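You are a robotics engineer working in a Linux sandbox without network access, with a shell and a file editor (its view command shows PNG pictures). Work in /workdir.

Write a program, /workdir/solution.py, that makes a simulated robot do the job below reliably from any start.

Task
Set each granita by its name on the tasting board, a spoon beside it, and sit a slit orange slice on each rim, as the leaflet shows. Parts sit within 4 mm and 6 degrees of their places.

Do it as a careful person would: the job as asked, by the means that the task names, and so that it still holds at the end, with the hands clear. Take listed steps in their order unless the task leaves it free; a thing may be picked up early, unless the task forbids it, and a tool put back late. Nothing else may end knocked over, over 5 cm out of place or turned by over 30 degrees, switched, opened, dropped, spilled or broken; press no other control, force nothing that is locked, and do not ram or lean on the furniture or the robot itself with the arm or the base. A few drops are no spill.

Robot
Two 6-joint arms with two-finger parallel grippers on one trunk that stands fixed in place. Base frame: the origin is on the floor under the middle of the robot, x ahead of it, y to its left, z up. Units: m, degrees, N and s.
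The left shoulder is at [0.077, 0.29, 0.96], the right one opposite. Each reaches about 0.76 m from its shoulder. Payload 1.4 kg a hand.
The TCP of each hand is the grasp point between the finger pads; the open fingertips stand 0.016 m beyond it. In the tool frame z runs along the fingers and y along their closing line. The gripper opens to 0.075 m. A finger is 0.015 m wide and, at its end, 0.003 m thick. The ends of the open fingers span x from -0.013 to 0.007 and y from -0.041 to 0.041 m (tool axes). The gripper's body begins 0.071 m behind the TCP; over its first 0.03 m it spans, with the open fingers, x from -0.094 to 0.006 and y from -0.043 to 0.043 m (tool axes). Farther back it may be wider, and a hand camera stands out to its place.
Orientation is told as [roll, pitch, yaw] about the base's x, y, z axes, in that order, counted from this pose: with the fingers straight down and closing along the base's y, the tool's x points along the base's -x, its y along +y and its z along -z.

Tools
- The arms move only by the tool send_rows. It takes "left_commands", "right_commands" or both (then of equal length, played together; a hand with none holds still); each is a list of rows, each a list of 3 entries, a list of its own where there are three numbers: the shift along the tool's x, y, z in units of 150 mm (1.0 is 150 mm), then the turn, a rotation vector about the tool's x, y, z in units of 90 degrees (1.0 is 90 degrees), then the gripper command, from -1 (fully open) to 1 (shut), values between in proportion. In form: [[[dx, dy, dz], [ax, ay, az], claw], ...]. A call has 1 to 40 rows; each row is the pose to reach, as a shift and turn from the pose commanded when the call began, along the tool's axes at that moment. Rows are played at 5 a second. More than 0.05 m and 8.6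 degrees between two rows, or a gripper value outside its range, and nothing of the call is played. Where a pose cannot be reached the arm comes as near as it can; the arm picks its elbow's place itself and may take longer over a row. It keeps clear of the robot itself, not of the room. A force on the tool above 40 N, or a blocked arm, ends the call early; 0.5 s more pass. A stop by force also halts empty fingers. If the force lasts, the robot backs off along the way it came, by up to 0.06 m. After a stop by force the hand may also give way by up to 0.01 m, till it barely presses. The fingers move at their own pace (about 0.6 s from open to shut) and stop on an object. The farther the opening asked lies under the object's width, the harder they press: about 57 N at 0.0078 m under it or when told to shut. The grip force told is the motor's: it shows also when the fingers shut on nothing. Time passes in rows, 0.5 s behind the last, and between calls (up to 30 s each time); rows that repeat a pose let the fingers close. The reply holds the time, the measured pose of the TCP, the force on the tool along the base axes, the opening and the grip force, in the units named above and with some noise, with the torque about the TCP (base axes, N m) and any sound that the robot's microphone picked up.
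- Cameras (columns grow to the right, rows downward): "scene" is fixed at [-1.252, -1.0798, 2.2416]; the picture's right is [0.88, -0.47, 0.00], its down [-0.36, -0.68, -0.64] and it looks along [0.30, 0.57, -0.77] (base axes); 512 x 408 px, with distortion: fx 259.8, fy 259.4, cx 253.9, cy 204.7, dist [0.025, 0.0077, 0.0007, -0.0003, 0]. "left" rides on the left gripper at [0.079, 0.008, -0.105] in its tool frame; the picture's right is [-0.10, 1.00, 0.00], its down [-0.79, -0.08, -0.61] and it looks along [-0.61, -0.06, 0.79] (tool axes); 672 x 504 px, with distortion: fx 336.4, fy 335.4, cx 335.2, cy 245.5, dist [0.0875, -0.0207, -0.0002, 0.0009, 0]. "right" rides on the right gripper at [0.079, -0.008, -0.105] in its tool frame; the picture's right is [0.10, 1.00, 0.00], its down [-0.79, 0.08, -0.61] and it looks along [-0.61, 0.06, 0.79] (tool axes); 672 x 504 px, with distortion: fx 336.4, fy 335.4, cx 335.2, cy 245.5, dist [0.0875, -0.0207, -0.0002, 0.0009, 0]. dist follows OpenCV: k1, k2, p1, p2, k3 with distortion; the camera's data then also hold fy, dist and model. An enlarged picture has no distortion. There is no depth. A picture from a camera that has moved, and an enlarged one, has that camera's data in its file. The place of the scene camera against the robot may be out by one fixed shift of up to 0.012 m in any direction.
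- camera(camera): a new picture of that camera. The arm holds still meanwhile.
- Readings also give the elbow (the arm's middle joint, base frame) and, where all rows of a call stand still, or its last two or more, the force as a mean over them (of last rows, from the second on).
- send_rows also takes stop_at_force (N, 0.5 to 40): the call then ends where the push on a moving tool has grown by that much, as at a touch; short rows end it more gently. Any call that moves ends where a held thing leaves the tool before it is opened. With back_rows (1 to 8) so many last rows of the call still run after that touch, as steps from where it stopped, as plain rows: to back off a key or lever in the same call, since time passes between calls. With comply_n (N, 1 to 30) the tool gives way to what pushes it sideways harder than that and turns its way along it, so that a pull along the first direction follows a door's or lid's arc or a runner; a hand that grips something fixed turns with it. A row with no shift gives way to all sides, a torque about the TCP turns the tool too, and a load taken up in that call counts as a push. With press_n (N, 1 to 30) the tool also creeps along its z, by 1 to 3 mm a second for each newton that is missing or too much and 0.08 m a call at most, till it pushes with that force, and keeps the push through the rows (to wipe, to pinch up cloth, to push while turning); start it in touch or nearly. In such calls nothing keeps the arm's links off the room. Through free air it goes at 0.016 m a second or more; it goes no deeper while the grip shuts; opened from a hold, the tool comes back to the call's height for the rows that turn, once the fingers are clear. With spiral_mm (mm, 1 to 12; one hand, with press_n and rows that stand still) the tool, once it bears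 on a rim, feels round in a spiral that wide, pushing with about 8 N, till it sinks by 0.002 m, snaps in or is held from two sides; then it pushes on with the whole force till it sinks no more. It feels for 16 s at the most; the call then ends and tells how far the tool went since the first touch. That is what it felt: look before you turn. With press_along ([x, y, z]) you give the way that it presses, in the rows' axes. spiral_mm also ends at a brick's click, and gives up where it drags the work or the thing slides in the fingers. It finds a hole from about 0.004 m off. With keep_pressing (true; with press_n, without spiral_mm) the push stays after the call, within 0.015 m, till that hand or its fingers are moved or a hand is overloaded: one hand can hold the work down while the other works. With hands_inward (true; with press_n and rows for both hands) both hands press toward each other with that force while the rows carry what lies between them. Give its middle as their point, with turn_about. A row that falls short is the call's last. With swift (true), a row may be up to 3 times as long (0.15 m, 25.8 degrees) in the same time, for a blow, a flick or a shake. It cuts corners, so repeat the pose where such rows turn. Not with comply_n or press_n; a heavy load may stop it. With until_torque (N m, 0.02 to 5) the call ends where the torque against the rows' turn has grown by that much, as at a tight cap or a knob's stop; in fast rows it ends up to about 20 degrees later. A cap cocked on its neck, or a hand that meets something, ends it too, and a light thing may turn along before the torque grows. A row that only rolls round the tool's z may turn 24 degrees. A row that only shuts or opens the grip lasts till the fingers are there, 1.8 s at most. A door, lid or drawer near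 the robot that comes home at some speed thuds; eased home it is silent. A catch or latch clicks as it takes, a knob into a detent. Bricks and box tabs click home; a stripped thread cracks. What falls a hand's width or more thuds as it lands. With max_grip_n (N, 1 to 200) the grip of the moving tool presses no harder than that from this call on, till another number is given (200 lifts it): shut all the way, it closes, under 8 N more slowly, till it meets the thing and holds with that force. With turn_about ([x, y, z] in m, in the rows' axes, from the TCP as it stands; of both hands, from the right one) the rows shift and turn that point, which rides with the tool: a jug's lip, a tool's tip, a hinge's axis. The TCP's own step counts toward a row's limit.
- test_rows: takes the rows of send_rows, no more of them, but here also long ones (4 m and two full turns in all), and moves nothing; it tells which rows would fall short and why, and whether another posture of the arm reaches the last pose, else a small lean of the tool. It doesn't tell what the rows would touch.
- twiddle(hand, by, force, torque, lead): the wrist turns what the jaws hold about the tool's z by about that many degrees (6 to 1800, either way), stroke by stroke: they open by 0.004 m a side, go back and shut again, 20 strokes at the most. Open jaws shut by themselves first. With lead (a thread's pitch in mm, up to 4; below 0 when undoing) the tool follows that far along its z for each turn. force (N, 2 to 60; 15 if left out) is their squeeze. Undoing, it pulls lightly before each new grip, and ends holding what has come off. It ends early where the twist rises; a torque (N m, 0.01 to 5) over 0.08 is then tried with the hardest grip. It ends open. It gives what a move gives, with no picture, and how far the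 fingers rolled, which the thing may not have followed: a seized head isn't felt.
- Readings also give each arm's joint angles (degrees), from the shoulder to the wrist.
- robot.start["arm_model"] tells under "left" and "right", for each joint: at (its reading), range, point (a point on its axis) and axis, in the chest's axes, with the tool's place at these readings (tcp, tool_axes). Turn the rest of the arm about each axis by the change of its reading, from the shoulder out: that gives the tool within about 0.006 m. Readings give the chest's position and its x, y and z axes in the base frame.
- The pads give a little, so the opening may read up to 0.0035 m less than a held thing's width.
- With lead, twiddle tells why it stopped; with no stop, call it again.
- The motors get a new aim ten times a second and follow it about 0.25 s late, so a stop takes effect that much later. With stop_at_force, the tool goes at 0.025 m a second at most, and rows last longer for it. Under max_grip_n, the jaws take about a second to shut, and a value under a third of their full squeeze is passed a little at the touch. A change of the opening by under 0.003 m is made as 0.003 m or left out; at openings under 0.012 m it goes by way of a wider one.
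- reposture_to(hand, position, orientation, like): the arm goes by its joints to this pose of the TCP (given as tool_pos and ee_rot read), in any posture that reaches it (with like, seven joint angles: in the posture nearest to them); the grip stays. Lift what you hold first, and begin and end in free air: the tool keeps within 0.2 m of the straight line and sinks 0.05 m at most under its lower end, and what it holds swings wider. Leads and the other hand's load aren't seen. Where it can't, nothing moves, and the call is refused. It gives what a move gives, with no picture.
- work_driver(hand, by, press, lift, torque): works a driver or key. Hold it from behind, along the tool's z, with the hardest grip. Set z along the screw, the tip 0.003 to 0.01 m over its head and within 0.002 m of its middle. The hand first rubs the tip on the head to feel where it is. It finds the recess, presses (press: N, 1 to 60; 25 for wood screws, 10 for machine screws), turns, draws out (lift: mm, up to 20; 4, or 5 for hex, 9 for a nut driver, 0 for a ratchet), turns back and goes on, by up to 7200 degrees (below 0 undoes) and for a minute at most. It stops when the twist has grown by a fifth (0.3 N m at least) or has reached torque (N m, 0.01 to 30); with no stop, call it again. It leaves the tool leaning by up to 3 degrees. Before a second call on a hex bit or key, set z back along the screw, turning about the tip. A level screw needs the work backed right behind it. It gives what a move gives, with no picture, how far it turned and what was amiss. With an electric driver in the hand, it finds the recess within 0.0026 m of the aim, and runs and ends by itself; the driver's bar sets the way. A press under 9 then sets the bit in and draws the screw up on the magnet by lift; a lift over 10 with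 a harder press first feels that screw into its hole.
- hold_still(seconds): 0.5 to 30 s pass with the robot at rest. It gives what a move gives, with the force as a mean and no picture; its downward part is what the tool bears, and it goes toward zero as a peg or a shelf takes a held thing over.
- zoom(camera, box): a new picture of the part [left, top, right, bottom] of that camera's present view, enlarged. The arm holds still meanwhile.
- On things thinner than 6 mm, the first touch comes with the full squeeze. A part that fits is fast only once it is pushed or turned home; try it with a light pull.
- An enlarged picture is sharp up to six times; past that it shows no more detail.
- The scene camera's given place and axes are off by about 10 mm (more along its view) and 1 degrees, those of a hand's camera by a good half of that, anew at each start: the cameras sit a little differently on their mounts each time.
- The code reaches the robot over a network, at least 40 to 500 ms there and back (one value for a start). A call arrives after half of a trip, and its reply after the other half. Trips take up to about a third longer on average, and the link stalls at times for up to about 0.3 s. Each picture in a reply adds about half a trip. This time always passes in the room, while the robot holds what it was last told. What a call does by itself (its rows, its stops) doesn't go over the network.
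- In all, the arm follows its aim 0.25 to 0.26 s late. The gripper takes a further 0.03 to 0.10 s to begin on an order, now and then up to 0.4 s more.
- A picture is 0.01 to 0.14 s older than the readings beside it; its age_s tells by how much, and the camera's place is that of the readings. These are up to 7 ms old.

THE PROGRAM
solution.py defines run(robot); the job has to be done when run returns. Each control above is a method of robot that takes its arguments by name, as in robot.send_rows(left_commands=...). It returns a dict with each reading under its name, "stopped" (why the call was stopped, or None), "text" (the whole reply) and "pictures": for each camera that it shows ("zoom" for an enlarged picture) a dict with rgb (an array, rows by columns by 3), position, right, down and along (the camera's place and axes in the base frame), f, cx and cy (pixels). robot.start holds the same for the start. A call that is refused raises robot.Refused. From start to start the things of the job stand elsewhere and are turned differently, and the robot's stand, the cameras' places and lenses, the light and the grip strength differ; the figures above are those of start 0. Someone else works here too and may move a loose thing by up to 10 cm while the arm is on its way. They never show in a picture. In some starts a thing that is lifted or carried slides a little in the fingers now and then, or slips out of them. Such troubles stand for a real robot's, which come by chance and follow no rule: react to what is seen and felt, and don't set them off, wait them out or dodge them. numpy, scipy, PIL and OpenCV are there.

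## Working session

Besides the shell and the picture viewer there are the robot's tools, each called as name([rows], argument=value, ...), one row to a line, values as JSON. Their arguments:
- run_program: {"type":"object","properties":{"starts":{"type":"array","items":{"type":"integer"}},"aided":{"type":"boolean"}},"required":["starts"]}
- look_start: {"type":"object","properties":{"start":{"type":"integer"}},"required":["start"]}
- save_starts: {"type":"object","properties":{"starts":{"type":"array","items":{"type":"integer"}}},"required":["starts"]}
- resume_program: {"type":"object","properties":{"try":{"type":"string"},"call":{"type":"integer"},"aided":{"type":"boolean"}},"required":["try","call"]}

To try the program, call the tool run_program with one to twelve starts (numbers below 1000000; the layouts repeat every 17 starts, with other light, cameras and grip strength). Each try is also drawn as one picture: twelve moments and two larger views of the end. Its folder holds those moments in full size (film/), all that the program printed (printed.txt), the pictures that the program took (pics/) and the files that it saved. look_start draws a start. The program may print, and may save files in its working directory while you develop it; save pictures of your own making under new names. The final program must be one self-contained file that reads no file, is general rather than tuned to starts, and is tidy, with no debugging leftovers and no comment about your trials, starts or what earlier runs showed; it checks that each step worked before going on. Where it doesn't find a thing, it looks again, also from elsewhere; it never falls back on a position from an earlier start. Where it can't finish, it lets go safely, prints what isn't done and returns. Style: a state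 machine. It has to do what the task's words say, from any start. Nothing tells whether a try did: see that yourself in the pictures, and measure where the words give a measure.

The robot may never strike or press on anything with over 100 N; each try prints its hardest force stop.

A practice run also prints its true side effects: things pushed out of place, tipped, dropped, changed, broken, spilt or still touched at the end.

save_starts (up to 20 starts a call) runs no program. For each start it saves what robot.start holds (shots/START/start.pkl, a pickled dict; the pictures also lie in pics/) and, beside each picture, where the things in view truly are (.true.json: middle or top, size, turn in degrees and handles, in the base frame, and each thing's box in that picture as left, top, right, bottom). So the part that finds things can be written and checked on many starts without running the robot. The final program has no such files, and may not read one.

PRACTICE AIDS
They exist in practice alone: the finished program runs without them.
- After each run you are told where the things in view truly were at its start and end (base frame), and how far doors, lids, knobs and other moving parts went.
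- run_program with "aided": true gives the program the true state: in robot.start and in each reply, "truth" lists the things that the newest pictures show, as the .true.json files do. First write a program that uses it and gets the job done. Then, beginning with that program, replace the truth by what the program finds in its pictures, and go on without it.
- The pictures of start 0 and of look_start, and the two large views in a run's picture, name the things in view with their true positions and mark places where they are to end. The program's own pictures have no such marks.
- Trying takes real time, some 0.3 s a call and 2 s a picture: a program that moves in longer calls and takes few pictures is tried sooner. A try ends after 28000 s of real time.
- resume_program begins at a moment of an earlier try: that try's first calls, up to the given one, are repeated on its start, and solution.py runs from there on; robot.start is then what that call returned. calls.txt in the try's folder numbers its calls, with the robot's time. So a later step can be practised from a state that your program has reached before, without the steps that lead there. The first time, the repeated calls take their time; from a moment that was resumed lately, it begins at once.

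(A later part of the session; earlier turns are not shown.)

```bash
cd /workdir && awk '/^\[92\]/,/^\[133\] choose/' runs/014_start17/log.txt | cut -c1-170; echo ...; n=$(grep -n 'choose' runs/014_start17/log.txt | awk -F: -v m=$(grep -n 'coffee glass DONE' runs/014_start17/log.txt | cut -d: -f1) '$1>m{print $1; exit}'); sed -n "$n,+115p" runs/014_start17/log.txt | grep -v 'find r' | cut -c1-170
```

```text
[92] pick spoon the raspberry spoon right
      ~ pick [1.9 0.1 1.2] > [ 0.  -0.7  0.5] [ 0.1  0.4 -0.1] 3
   pick spoon [38] m0.83 s0.95 [-0.6 -0.5  0.2  0.1  0.1  0. ] [ 182.4 -183.9    1.3] yaw83.6 tilt1.2 | true [ 184. -181.    0.] y84 t2
      ~ pick [-2.9 -0.1 -2.3] > [-0.4 -0.7 -0.6] [-0.3  0.1  0.2] 1
      ~ pick [-1.9 -0.3 -0.9] > [-0.8 -0.5 -0.6] [ 0.1 -0.2 -0.1] 1
   grip w4.1 f24.7
      ~ pick [0.6 0.  0.5] > [0.6 0.  0.5] [ 0.2 -0.1  0. ] 0
   look_in_hand spoon [39] m0.89 s0.38 [-1.1 -0.3  0.2  0.6  0.3  0.1] [ 182.6 -184.4   22. ] yaw83.7 tilt0.8 | true [ 184. -181.   21.] y84 t2
[107] transfer spoon
[108] put spoon
      ~ put [-3.6 -1.1 -4.5] > [-0.6 -0.6 -1.8] [-0.   0.1 -0.2] 4
   look_in_hand spoon [40] m0.88 s0.28 [ 1.  -0.1 -0.  -0.5 -0.6 -0.1] [-25.1   0.3  12.5] yaw89.7 tilt0.7 | true [-26.   0.  11.] y90 t1
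   put board [40] m0.85 s0.53 [ 0.5  0.  -0.3 -0.1 -0.  -0.1] 
      ~ lay [-1.6  0.4 -2.7] > [-0.  -0.  -1.1] [-0.1  0.1  0.3] 1
      ~ lay [3.5 1.2 3.8] > [3.7 1.3 3.7] [ 0.4 -0.7 -0.2] 3
      ~ let_go [-1.3 -0.6 -6.4] > [1.  0.5 2. ] [ 0.2 -0.2  0. ] 4
      ~ let_go [ 0.1 -0.4 -1.2] > [ 0.1 -0.4 -1.2] [ 0.2 -0.1  0. ] 0
   inspect spoon [41, 42] m0.87 s1.00 [ 3.4  1.5  1.7  1.1 -0.8 -0.2] [-27.4   3.3   1.7] yaw89.8 tilt1.3 | true [-27.   3.   0.] y90 t2
[133] check spoon
   ==> the raspberry spoon not done
[133] choose spoon
...
[1659] choose glass
   inspect slice [323, 324] m0.66 s1.00 [-0.4 -0.   0.5  0.9 -0.2 -0.2] [-212.7 -150.6   10.9] yaw-107.1 tilt89.5 roll1.5 | true [-213. -152.   13.] y164 t90
[1665] pick slice the passion fruit slice left
      ~ pick [-1.3 -0.1 -1.1] > [-1.3 -0.1 -1.1] [ 0.2  0.  -1.1] 0
   pick slice [325] m0.51 s0.99 [ 1.6  0.9 -1.5 -0.   0.   0. ] [-213.7 -148.6   11.8] yaw73.0 tilt90.5 roll-1.5 | true [-213. -152.   13.] y164 t90
      ~ pick [-3.4 -4.  -1.4] > [-0.2  0.8 -1.6] [0.3 0.3 0.3] 5
      ~ pick [-0.3  0.9 -0.1] > [ 0.1  0.6 -0.4] [0.2 0.1 0. ] 3
!!! Setback('the left arm was stopped: stopped in row 4 (left hand): the held thing left the tool; the commanded pose is now the measured one')
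[1683] recover slice
   look_in_hand slice [326] m0.55 s0.59 [-0.1  0.2  0.3  0.4 -0.4  4.7] [-214.6 -147.1   12.7] yaw72.8 tilt90.8 roll3.3 | true [-211. -151.   13.] y-98 t90
[1684] transfer slice
!!! Setback('the left arm has no free way')
[1684] recover slice
   MOVED garnish rail [ 3. -1.  0.]
      ~ let_go [ 2.3  2.5 -1.1] > [-1.2 -0.  -0.4] [-0.3 -0.1  0.1] 2
      ~ let_go [ 0.8  1.6 -0.2] > [ 0.1  0.1 -0.1] [ 0.2 -0.4 -0.1] 2
[1692] take_stock slice
    find slice  0.78 [-210.2 -143.2   11.4] yaw-105.1 tilt88.6 roll-1.1 | true [-210. -147.   13.] y72 t90
    find slice  0.77 [-142.9 -165.7   11.5] yaw-108.1 tilt90.3 roll-0.0 | true [-143. -168.   13.] y-108 t90
    find slice  0.75 [-177.1 -154.2   11.1] yaw-107.9 tilt91.2 roll0.0 | true [-177. -157.   13.] y-108 t90
    find slice  0.75 [-109.1 -177.2   11.7] yaw-109.7 tilt92.1 roll-0.0 | true [-109. -180.   13.] y-108 t90
    known {'spoon': 4, 'glass': 4, 'rail': 1, 'rest': 1, 'slice': 4} cpu18
[1724] choose slice
   inspect slice [341, 342] m0.71 s1.00 [ 1.6  0.6  0.1  2.2 -0.4  1.5] [-210.7 -144.7   11.9] yaw-105.5 tilt90.8 roll0.4 | true [-210. -147.   13.] y72 t90
[1731] pick slice the passion fruit slice left
      ~ pick [ 0.5 -0.1 -0.6] > [ 0.5 -0.1 -0.6] [-0.2  0.1  0.2] 0
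   pick slice [343] m0.60 s0.87 [ 1.  -0.8 -0.7  0.   0.  -0. ] [-211.1 -143.6   11.1] yaw74.5 tilt89.2 roll-0.4 | true [-210. -147.   13.] y72 t90
      ~ pick [0.1 2.2 0.5] > [ 0.7 -0.1  0.3] [ 0.1 -0.1  0.2] 3
      ~ pick [-0.9 -0.6 -0.7] > [-0.9 -0.6 -0.7] [ 0.  -0.3  0.3] 0
   MOVED garnish rail [ 4. -2.  0.]
!!! Setback('the left arm was stopped: stopped in row 4 (left hand): the held thing left the tool; the commanded pose is now the measured one')
[1744] recover slice
      ~ let_go [1.3 1.5 0.3] > [-0.3  0.1  0.5] [-0.  -0.3 -0.3] 2
      ~ let_go [ 0.3 -2.  -1.3] > [-0.6 -0.4 -0.7] [-0.1 -0.2 -0.2] 3
[1752] take_stock slice
    find slice  0.78 [-173.9 -148.2   10.5] yaw67.8 tilt89.0 roll0.0 | true [-174. -151.   13.] y-112 t90
    find slice  0.74 [-107.8 -176.2   11.4] yaw65.6 tilt87.9 roll0.1 | true [-108. -179.   13.] y68 t90
    find slice  0.73 [-140.6 -161.5    9.3] yaw-112.2 tilt90.1 roll-0.0 | true [-141. -165.   13.] y-112 t90
    find slice  0.59 [-205.2 -132.9   10.8] yaw66.5 tilt89.3 roll0.0 | true [-206. -138.   13.] y-110 t90
    known {'spoon': 4, 'glass': 4, 'rail': 1, 'rest': 1, 'slice': 4} cpu18
[1785] choose slice
   inspect slice [358, 359] m0.62 s1.00 [-0.1  1.4 -1.8  5.5  0.2  0.3] [-109.6 -175.6   12.7] yaw65.8 tilt93.4 roll0.4 | true [-108. -179.   13.] y68 t90
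[1791] pick slice the mint slice right
   MOVED garnish rail [ 2. -1.  0.]
      ~ pick [ -1.9  -7.4 -10.6] > [ 2.9 -3.5  2. ] [ 0.8 -0.9  0.1] 7
   pick slice [360] m0.62 s1.00 [ 3.7 -0.6  0.9 -0.   0.   0. ] [-107.3 -172.6   12.1] yaw65.8 tilt93.4 roll0.4 | true [-105. -175.   13.] y-110 t90
      ~ pick [ 0.1 -5.7 -3.6] > [ 0.2 -0.3 -1.3] [ 0.5 -0.4  0.1] 5
      ~ pick [-2.7 -0.9 -4.4] > [ 0.3 -0.3 -0.6] [-0.2 -0.8 -0.8] 6
   MOVED garnish rail [2. 0. 0.]
!!! Setback('the right arm was stopped: stopped in row 4 (right hand): the held thing left the tool; the commanded pose is now the measured one')
[1817] recover slice
      ~ let_go [-2.1  1.7 -0.4] > [ 1.1 -0.3  1.2] [-0.1 -0.1 -0.2] 3
      ~ let_go [-0.6 -0.3 -1.2] > [-0.6 -0.3 -1.2] [0.2 0.1 0.1] 0
[1823] take_stock slice
    find slice  0.80 [-141.2 -158.8   12.4] yaw-110.0 tilt88.4 roll0.6 | true [-140. -161.   13.] y71 t90
    find slice  0.80 [-174.8 -146.4   12. ] yaw-109.8 tilt88.2 roll0.6 | true [-174. -149.   13.] y71 t90
    find slice  0.64 [-207.8 -134.8   12.1] yaw-113.4 tilt84.9 roll0.8 | true [-206. -137.   13.] y-107 t90
    find slice  0.59 [-107.  -172.6   12.4] yaw-108.4 tilt87.3 roll0.5 | true [-106. -173.   13.] y-104 t90
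    known {'spoon': 4, 'glass': 4, 'rail': 1, 'rest': 1, 'slice': 4} cpu16
[1856] choose slice
   inspect slice [375, 376] m0.42 s1.00 [-1.1  0.8  0.6  0.3 -1.4  0.3] [-107.2 -171.4   13.2] yaw-109.8 tilt87.6 roll0.9 | true [-106. -173.   13.] y-104 t90
   inspect slice [375, 376, 377] m0.46 s1.00 [ 0.2 -0.2  0.8  0.2 -2.  -6.4] [-107.9 -172.6   12.3] yaw-110.7 tilt87.4 roll-5.8 | true [-106. -173.   13.] y-104 t90
!!! Setback('a slice is not where it was seen')
[1865] recover slice
[1865] take_stock slice
    find slice  0.67 [-174.7 -146.3   12.9] yaw-109.4 tilt88.9 roll0.2 | true [-174. -149.   13.] y71 t90
    find slice  0.60 [-141.3 -158.3   12.7] yaw-110.2 tilt90.1 roll0.2 | true [-140. -161.   13.] y71 t90
    find slice  0.58 [-207.9 -134.6   12.6] yaw-111.5 tilt86.5 roll0.9 | true [-206. -137.   13.] y-107 t90
    find slice  0.54 [-108.2 -172.3   11.1] yaw-112.1 tilt87.3 roll0.2 | true [-106. -173.   13.] y-104 t90
   inspect slice [392, 393] m0.42 s0.81 [-1.3 -1.4 -1.   2.   1.3  0.1] [-106.9 -171.4    9.7] yaw-110.7 tilt89.3 roll0.3 | true [-106. -173.   13.] y-104 t90
   inspect slice [392, 393, 394] m0.46 s0.88 [-1.1 -0.2 -1.   1.3  1.1 -0.2] [-106.9 -171.6   10.9] yaw-111.0 tilt88.7 roll-0.0 | true [-106. -173.   13.] y-104 t90
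    find slice  0.81 [-175.1 -145.6   11.3] yaw-109.6 tilt88.6 roll0.0 | true [-174. -149.   13.] y71 t90
    find slice  0.52 [-105.9 -168.3   15.3] yaw-105.4 tilt91.6 roll0.1 | true [-106. -173.   13.] y-104 t90
    find slice  0.46 [-207.3 -134.    10.9] yaw-106.0 tilt68.5 roll-1.6 | true [-206. -137.   13.] y-107 t90
    find slice  0.38 [-144.5 -160.4   12.3] yaw-103.6 tilt80.9 roll3.6 | true [-140. -161.   13.] y71 t90
   inspect slice [395, 396] m0.45 s0.87 [ 1.7 -3.2  0.6 -2.6 -2.7 -1.2] [-106.9 -169.8   12. ] yaw-108.1 tilt88.9 roll-1.2 | true [-106. -173.   13.] y-104 t90
   inspect slice [395, 396, 397] m0.42 s0.89 [ 0.9 -2.5  0.3 -0.3 -2.9 -0.3] [-106.3 -169.1   12.8] yaw-108.3 tilt91.3 roll-0.3 | true [-106. -173.   13.] y-104 t90
    known {'spoon': 4, 'glass': 4, 'rail': 1, 'rest': 1, 'slice': 3} cpu16
[1909] choose slice
   inspect slice [398, 399] m0.41 s1.00 [-2.6  1.6  0.4  3.   1.3  2.7] [-207.2 -132.    14.1] yaw-110.1 tilt89.5 roll3.5 | true [-206. -137.   13.] y-107 t90
   inspect slice [398, 399, 400] m0.44 s1.00 [ 0.6 -1.1  0.7  1.7  0.1 -2.2] [-208.8 -134.9   11.5] yaw-111.5 tilt88.2 roll-1.3 | true [-206. -137.   13.] y-107 t90
!!! Setback('a slice is not where it was seen')
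[1917] recover slice
[1917] take_stock slice
    find slice  0.71 [-141.  -157.6   10.1] yaw-109.6 tilt89.5 roll0.1 | true [-140. -161.   13.] y71 t90
    find slice  0.66 [-174.5 -145.2    9.7] yaw-110.0 tilt91.1 roll0.2 | true [-174. -149.   13.] y71 t90
```

```bash
cd /workdir && wc -l src/*.py dev/*.py && cat build.sh
```

```text
   146 src/10_kin.py
   200 src/20_arm.py
   209 src/30_view.py
   142 src/40_shapes.py
    91 src/50_calib.py
   215 src/60_locate.py
   142 src/70_space.py
   120 src/75_plan.py
   169 src/80_cell.py
   291 src/90_job.py
    64 dev/ba.py
    37 dev/ba2.py
    11 dev/cal.py
    19 dev/det.py
     9 dev/det2.py
    22 dev/e1.py
    29 dev/e2.py
    32 dev/e3.py
    26 dev/e4.py
    59 dev/e5.py
    43 dev/e6.py
    31 dev/e7.py
     4 dev/ed.py
     4 dev/exp.py
    38 dev/expl.py
    48 dev/fake.py
    17 dev/feas.py
    56 dev/fing.py
    13 dev/free.py
    35 dev/gb.py
    30 dev/geo.py
    32 dev/geo2.py
    67 dev/kin.py
   134 dev/kin_old.py
    49 dev/lib.py
    76 dev/log.py
    10 dev/meas.py
    34 dev/tools.py
  2754 total
#!/bin/sh
# ./build.sh [extra dev files]
cd /workdir && cat src/*.py "$@" > solution.py && python3 -c "import runpy; assert runpy.run_path('solution.py')['run']" && echo built
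```

```bash
cd /workdir && cat src/10_kin.py src/20_arm.py
```

```text
import collections
import functools
import itertools

import cv2
import numpy as np
from scipy import linalg, ndimage, optimize
from scipy.sparse import csgraph
from scipy.spatial.transform import Rotation

MM = 0.001
UP = np.array([0.0, 0.0, 1.0])


class Setback(Exception):
    """A step did not work; the state machine looks again and retries."""


# ---------------------------------------------------------------- frames (one or an array of them)

def unit(v):
    v = np.asarray(v, float)
    return v / np.maximum(np.linalg.norm(v, axis=-1, keepdims=True), 1e-12)


def shift(x, y, z):
    T = np.zeros(np.broadcast(x, y, z).shape + (4, 4)) + np.eye(4)
    T[..., 0, 3], T[..., 1, 3], T[..., 2, 3] = x, y, z
    return T


def spin(i, j, degrees):
    a = np.radians(degrees)
    T = np.zeros(a.shape + (4, 4)) + np.eye(4)
    T[..., i, i] = T[..., j, j] = np.cos(a)
    T[..., j, i], T[..., i, j] = np.sin(a), -np.sin(a)
    return T


def rx(degrees):
    return spin(1, 2, degrees)


def ry(degrees):
    return spin(2, 0, degrees)


def rz(degrees):
    return spin(0, 1, degrees)


def move(v):
    return shift(*np.moveaxis(np.asarray(v, float), -1, 0))


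def inv(T):
    return np.linalg.inv(T)


def carry(T, points):
    """Points of a frame in its parent's axes; an array of frames carries a list of points each."""
    if T.ndim == 2:
        return np.asarray(points, float) @ T[:3, :3].T + T[:3, 3]
    return np.asarray(points, float) @ np.swapaxes(T[..., :3, :3], -1, -2) + T[..., None, :3, 3]


def twist(v):
    """Pose from a shift in mm and a rotation vector in degrees."""
    T = np.eye(4)
    T[:3, :3], T[:3, 3] = cv2.Rodrigues(np.radians(np.asarray(v[3:6], float)))[0], np.asarray(v[:3]) * MM
    return T


def turn_of(T):
    return Rotation.from_matrix(T[..., :3, :3]).as_rotvec(degrees=True)


def gap(A, B):
    """What leads from pose A to pose B, in base axes: mm and degrees."""
    return np.concatenate([(B[..., :3, 3] - A[..., :3, 3]) / MM, turn_of(B @ inv(A))], axis=-1)


def nudge(T, v):
    """A pose shifted, and turned about its own origin, in base axes; the reverse of gap."""
    return move(T[:3, 3]) @ twist(v) @ move(-T[:3, 3]) @ T


def bearing(v):
    return np.degrees(np.arctan2(v[..., 1], v[..., 0]))


def wrap(a):
    return (a + 180) % 360 - 180


def combinations(*ranges):
    return [axis.ravel().astype(float) for axis in np.meshgrid(*ranges, indexing="ij")]


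# ---------------------------------------------------------------- kinematics

SIDE = {"left": 1.0, "right": -1.0}
DOWN = np.diag([-1.0, 1.0, -1.0, 1.0])
JOINT_LOW = np.array([-140, -88, 20, -88, -88, -118.0])
JOINT_HIGH = np.array([140, 118, 175, 88, 88, 118.0])
UPPER_ARM, FOREARM, WRIST = 0.264, np.array([0.245, 0, 0.06]), 0.074
HAND = np.array([0.044, 0, 0.1663])


def shoulder(hand):
    return np.array([0.06, 0.3 * SIDE[hand], 0.96])


def links(hand, q):
    """Frames at the elbow, the forearm's end, the wrist and the tool."""
    q = np.moveaxis(np.asarray(q, float), -1, 0)
    elbow = move(shoulder(hand)) @ rz(q[0]) @ shift(0.02, 0, 0) @ ry(q[1]) @ shift(0, 0, UPPER_ARM)
    end = elbow @ ry(q[2] - 90) @ shift(*FOREARM)
    wrist = end @ ry(q[3] - 90) @ shift(0, 0, -WRIST)
    return elbow, end, wrist, wrist @ rx(q[4]) @ rz(q[5]) @ DOWN @ shift(*HAND)


def forward(hand, q):
    return links(hand, q)[3]


def inverse(hand, T):
    """Elbow-up joint angles for tool poses; beyond its length the arm comes out straight."""
    w = T[..., :3, 3] - T[..., :3, :3] @ HAND - shoulder(hand)
    swing = bearing(w)
    M = rz(-swing) @ T @ DOWN
    pitch = np.arctan2(M[..., 0, 2], M[..., 2, 2])
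    out = np.hypot(w[..., 0], w[..., 1]) - 0.02 + WRIST * np.sin(pitch)
    high = w[..., 2] + WRIST * np.cos(pitch)
    fore = np.linalg.norm(FOREARM)
    bend = np.arccos(np.clip((out ** 2 + high ** 2 - UPPER_ARM ** 2 - fore ** 2) / (2 * UPPER_ARM * fore), -1, 1))
    lift = np.arctan2(out, high) - np.arctan2(fore * np.sin(bend), UPPER_ARM + fore * np.cos(bend))
    elbow = bend + np.arctan2(FOREARM[2], FOREARM[0])
    return wrap(np.degrees(np.stack([
        np.radians(swing), lift, elbow, pitch + np.pi - lift - elbow,
        np.arcsin(np.clip(-M[..., 1, 2], -1, 1)), np.arctan2(M[..., 1, 0], M[..., 1, 1])], axis=-1)))


def jacobian(hand, q, point):
    """Motion of a frame on the tool (mm, degrees) per degree of each joint."""
    return gap(forward(hand, q) @ point, forward(hand, q + 0.01 * np.eye(6)) @ point).T / 0.01


# ---------------------------------------------------------------- one arm

OPEN = 0.075
WORKING = np.array([0, 50, 60, 40, 0, 0.0])              # a posture in the middle of the work
FRICTION = np.array([0.6, 1.8, 1.2, 1.4, 1.35, 0.9])     # degrees that a moving joint trails its aim
WIND_UP = np.array([0.43, 0.06, 0.06, 0.05, 0.15, 0.1])  # share of a motor's lag by which its gears wind up
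GIVE = np.array([0.7, 0.7, 0.7, 5.7, 5.7, 5.7])          # degrees that a joint gives way per N m


class Arm:
    """Moves a soft arm by joint angles, making up for friction, sag and reading errors."""

    def __init__(self, robot, hand):
        self.robot, self.hand = robot, hand
        self.offset, self.gain, self.droop = np.zeros(6), np.zeros(6), 0.0
        self.wind_up, self.base = WIND_UP, np.eye(4)
        self.friction = FRICTION.copy()
        self.sag = np.zeros(6)       # lead of the aim that is neither friction nor load
        self.way = np.zeros(6)       # direction in which each joint was last sent
        self.weight, self.load_at = 0.0, np.eye(4)
        self.opening = OPEN
        self.take(robot.start)
        self.aim = self.read.copy()
        self.told_mounts = [inv(forward(hand, self.read)) @ camera_pose(robot.start["pictures"][hand])]
        self.mount = self.told_mounts[0]

    def take(self, reply):
        """Keep a reply's readings; the tool's pose sharpens the rounded joint angles."""
        s, a = SIDE[self.hand], reply[self.hand + "_joint angles"]
        self.read = np.array([-s * a[0], a[1], a[3], a[4], s * (a[5] - 90), s * a[6]])
        roll, pitch, yaw = reply[self.hand + "_ee_rot"]
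        self.sharpen(move(reply[self.hand + "_tool_pos"]) @ rz(yaw) @ ry(pitch) @ rx(roll) @ DOWN, np.eye(4), 0.04)
        self.width, self.squeeze = reply[self.hand + "_gripper_width"], reply[self.hand + "_finger_force"]

    def sharpen(self, told, point, spread):
        weight = 1 / np.array([0.15, 0.15, 0.15, 0.06, 0.06, 0.06])
        J = jacobian(self.hand, self.read, point) * weight[:, None]
        miss = gap(forward(self.hand, self.read) @ point, told) * weight
        self.read = self.read + np.linalg.solve(J.T @ J + np.eye(6) / spread ** 2, J.T @ miss)

    def picture(self, box=None):
        """A picture, whole or enlarged; the camera pose that it tells brings the readings up to date."""
        if box is None:
            picture = self.robot.camera(camera=self.hand)["pictures"][self.hand]
        else:
            picture = self.robot.zoom(camera=self.hand, box=box)["pictures"]["zoom"]
        told = camera_pose(picture)
        self.told_mounts.append(inv(forward(self.hand, self.read)) @ told)
        self.sharpen(told, np.median(self.told_mounts, axis=0), 0.15)
        return picture

    def lag(self):
        return np.clip(self.aim - self.read, -FRICTION, FRICTION)

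    def error(self, q):
        """True joint angles less their readings, in a posture."""
        droop = self.droop * np.sin(np.radians(q[..., 1:4].sum(axis=-1, keepdims=True)))
        return self.offset + self.gain * np.sin(np.radians(q - WORKING)) + droop * [0, 0, 0, 1, 0, 0]

    def true_joints(self, read, lag):
        return read + self.error(read) - self.wind_up * lag

    def joints(self):
        return self.true_joints(self.read, self.lag())

    def tool(self, q=None):
        return self.base @ forward(self.hand, self.joints() if q is None else q)

    def solve(self, T):
        return inverse(self.hand, inv(self.base) @ T)

    def spare(self, q):
        """Degrees that each joint has left to its nearer end, by its true angle and by its reading."""
        read = q - self.error(q)
        return np.minimum(np.minimum(q, read) - JOINT_LOW, JOINT_HIGH - np.maximum(q, read))

    def reposture(self, q):
        """Go through free air to a posture; afterwards the commanded pose is known."""
        s, aim = SIDE[self.hand], np.clip(q - self.error(q), JOINT_LOW + 1, JOINT_HIGH - 1)
        T = forward(self.hand, aim)
        like = np.array([-s * aim[0], aim[1], 0, aim[2], aim[3], 90 + s * aim[4], s * aim[5]])
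        self.way = np.sign(aim - self.read)
        self.finish(self.robot.reposture_to(
            hand=self.hand, position=T[:3, 3].tolist(), like=like.tolist(),
            orientation=Rotation.from_matrix((T @ DOWN)[:3, :3]).as_euler("xyz", degrees=True).tolist()), aim)

    def finish(self, reply, aim):
        self.take(reply)
        self.aim = self.read.copy() if reply["stopped"] else aim
        if reply["stopped"]:
            raise Setback(f"the {self.hand} arm was stopped: {reply['stopped']}")
        if np.abs(self.aim - self.read).max() > 10:
            raise Setback(f"the {self.hand} arm did not get where it was sent")

    def play(self, aims, openings=None, **options):
        """Send joint aims as rows, with steps split where a row would be too long."""
        openings = [self.opening] * len(aims) if openings is None else openings
        steps, last = [], self.aim
        for aim, opening in zip(np.clip(aims, JOINT_LOW + 0.5, JOINT_HIGH - 0.5), openings):
            d = gap(forward(self.hand, last), forward(self.hand, aim))
            n = int(max(np.linalg.norm(d[:3]) / 46, np.linalg.norm(d[3:]) / 7.6)) + 1
            steps += [(last + (aim - last) * k / n, opening) for k in range(1, n + 1)]
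            last = aim
        while steps:
            base, rows = inv(forward(self.hand, self.aim)), []
            for aim, opening in steps[:40]:
                D = base @ forward(self.hand, aim)
                rows.append([(D[:3, 3] / 0.15).tolist(), (turn_of(D) / 90).tolist(),
                             float(np.clip(1 - 2 * opening / OPEN, -1, 1))])
                if np.linalg.norm(turn_of(D)) > 80:
                    break
            aim, self.opening = steps[len(rows) - 1]
            steps = steps[len(rows):]
            self.finish(self.robot.send_rows(**{self.hand + "_commands": rows}, **options), aim)

    def aim_for(self, q, way):
        """The aim that holds a posture against sag and load, and leads it by so much of the friction."""
        lever = jacobian(self.hand, q, self.load_at)[2] * MM * np.degrees(1) if self.weight else 0
        leaning = [1, 0.65 + 0.5 * np.sin(np.radians(q[1])), 1, 1, 1, 1]
        return q - self.error(q) + self.sag + self.weight * lever * GIVE + way * self.friction * leaning

    def follow(self, path, learn=0.0, urge=0.0):
        """Run along true joint angles, one per row; learn is how far to trust the end for the next move."""
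        path = np.vstack([self.joints(), path])
        busy = np.abs(path - path[0]).max(axis=0) > 0.04
        aims = []
        for before, q in zip(path, path[1:]):
            self.way = np.where(busy & (np.abs(q - before) > 0.003), np.sign(q - before), self.way)
            aims += [self.aim_for(before, 0.6 * self.way)] * (not aims)
            aims.append(self.aim_for(q, self.way * np.where(busy, 1 + urge, 0.6)))
        self.play(aims + aims[-1:])
        moved = busy & (np.abs(self.joints() - path[0]) > 0.05)
        extra = np.clip(self.aim - self.aim_for(self.joints(), self.way), -0.8, 0.8) * moved * learn
        self.sag += 0.7 * extra
        self.friction = np.clip(self.friction + 0.3 * self.way * extra, 0.5 * FRICTION, 1.6 * FRICTION)
        return busy & ~moved

    def sweep(self, knots, speed=30.0, learn=0.3):
        """Pass through close-set postures at an even pace in mm a row, easing in and out."""
        knots = np.vstack([self.joints(), knots])
        tools = forward(self.hand, knots)
        steps = gap(tools[:-1], tools[1:])
        along = np.r_[0, np.cumsum(1e-6 + np.max([
            np.linalg.norm(steps[:, :3], axis=1), 5 * np.linalg.norm(steps[:, 3:], axis=1),
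            0.2 * speed * np.abs(np.diff(knots, axis=0)).max(axis=1)], axis=0))]
        n = int(along[-1] / speed + min(3, along[-1] / 4)) + 1
        pace = np.minimum(1, np.minimum(np.arange(1, n + 1) / 3, (np.arange(n, 0, -1) / 4) ** 1.5))
        at = np.cumsum(pace) / pace.sum() * along[-1]
        self.sag *= 0.5 + 0.5 * np.exp(-along[-1] / 200)
        self.follow(np.array([np.interp(at, along, j) for j in knots.T]).T, learn)

    def line(self, A, B):
        """Postures along the straight way between two tool poses."""
        d = gap(A, B)
        n = int(max(np.linalg.norm(d[:3]) / 10, np.linalg.norm(d[3:]) / 4)) + 1
        return self.solve(np.array([nudge(A, d * k / n) for k in range(1, n + 1)]))

    def glide(self, T, speed=8.0, learn=0.6):
        knots = self.line(self.tool(), T)
        if self.spare(knots[-1]).min() < -1:
            raise Setback(f"the way is beyond the {self.hand} arm's reach")
        self.sweep(knots, speed, learn)

    def settle(self, goal, within=(0.8, 0.8, 0.8), turn=1.2, point=np.eye(4), axes=np.eye(4), tries=7):
        """Nudge as few joints as will do until a frame on the tool is at its goal, within mm along axes."""
        weight = linalg.block_diag(axes[:3, :3].T / np.c_[list(within)], np.eye(3) / turn)
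        used = np.array(list(itertools.product((0, 1), repeat=6))[1:])
        urge = np.zeros(6)
        for _ in range(tries):
            q = self.joints()
            miss = weight @ gap(self.tool() @ point, goal)
            if np.abs(miss).max() < 1:
                break
            J = weight @ jacobian(self.hand, q, point)
            K = np.swapaxes(J * used[:, None], 1, 2)
            steps = np.linalg.solve(K @ J * used[:, None] + 0.03 * np.eye(6), (K @ miss)[..., None])[..., 0]
            costs = np.sum((miss - steps @ J.T) ** 2, axis=1) + used @ (0.1 * np.linalg.norm(J, axis=0)) ** 2
            step = steps[np.argmin(costs + 1e3 * (np.abs(steps).max(axis=1) < 0.06))]
            urge = urge * (np.sign(step) == self.way)
            stuck = self.follow([q + 0.6 * step, q + step], 0.8, urge)
            urge = (urge + 0.1) * stuck
        return np.abs(weight @ gap(self.tool() @ point, goal)).max()

    def jaws(self, opening, rows=1):
        """Set the fingers' opening, in several rows to let go gently; the joints rest meanwhile."""
        self.play([self.aim_for(self.joints(), 0.4 * self.way)] * (rows + 1),
                  list(np.linspace(self.width, opening, rows + 1)[1:]) + [opening])

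    def grip(self, opening, force):
        self.play([self.aim_for(self.joints(), 0.4 * self.way)])
        self.play([self.aim] * 4, [opening] * 4, max_grip_n=force)


def camera_pose(picture):
    U, _, V = np.linalg.svd(np.c_[picture["right"], picture["down"], picture["along"]])
    T = move(picture["position"])
    T[:3, :3] = U @ V
    return T
```

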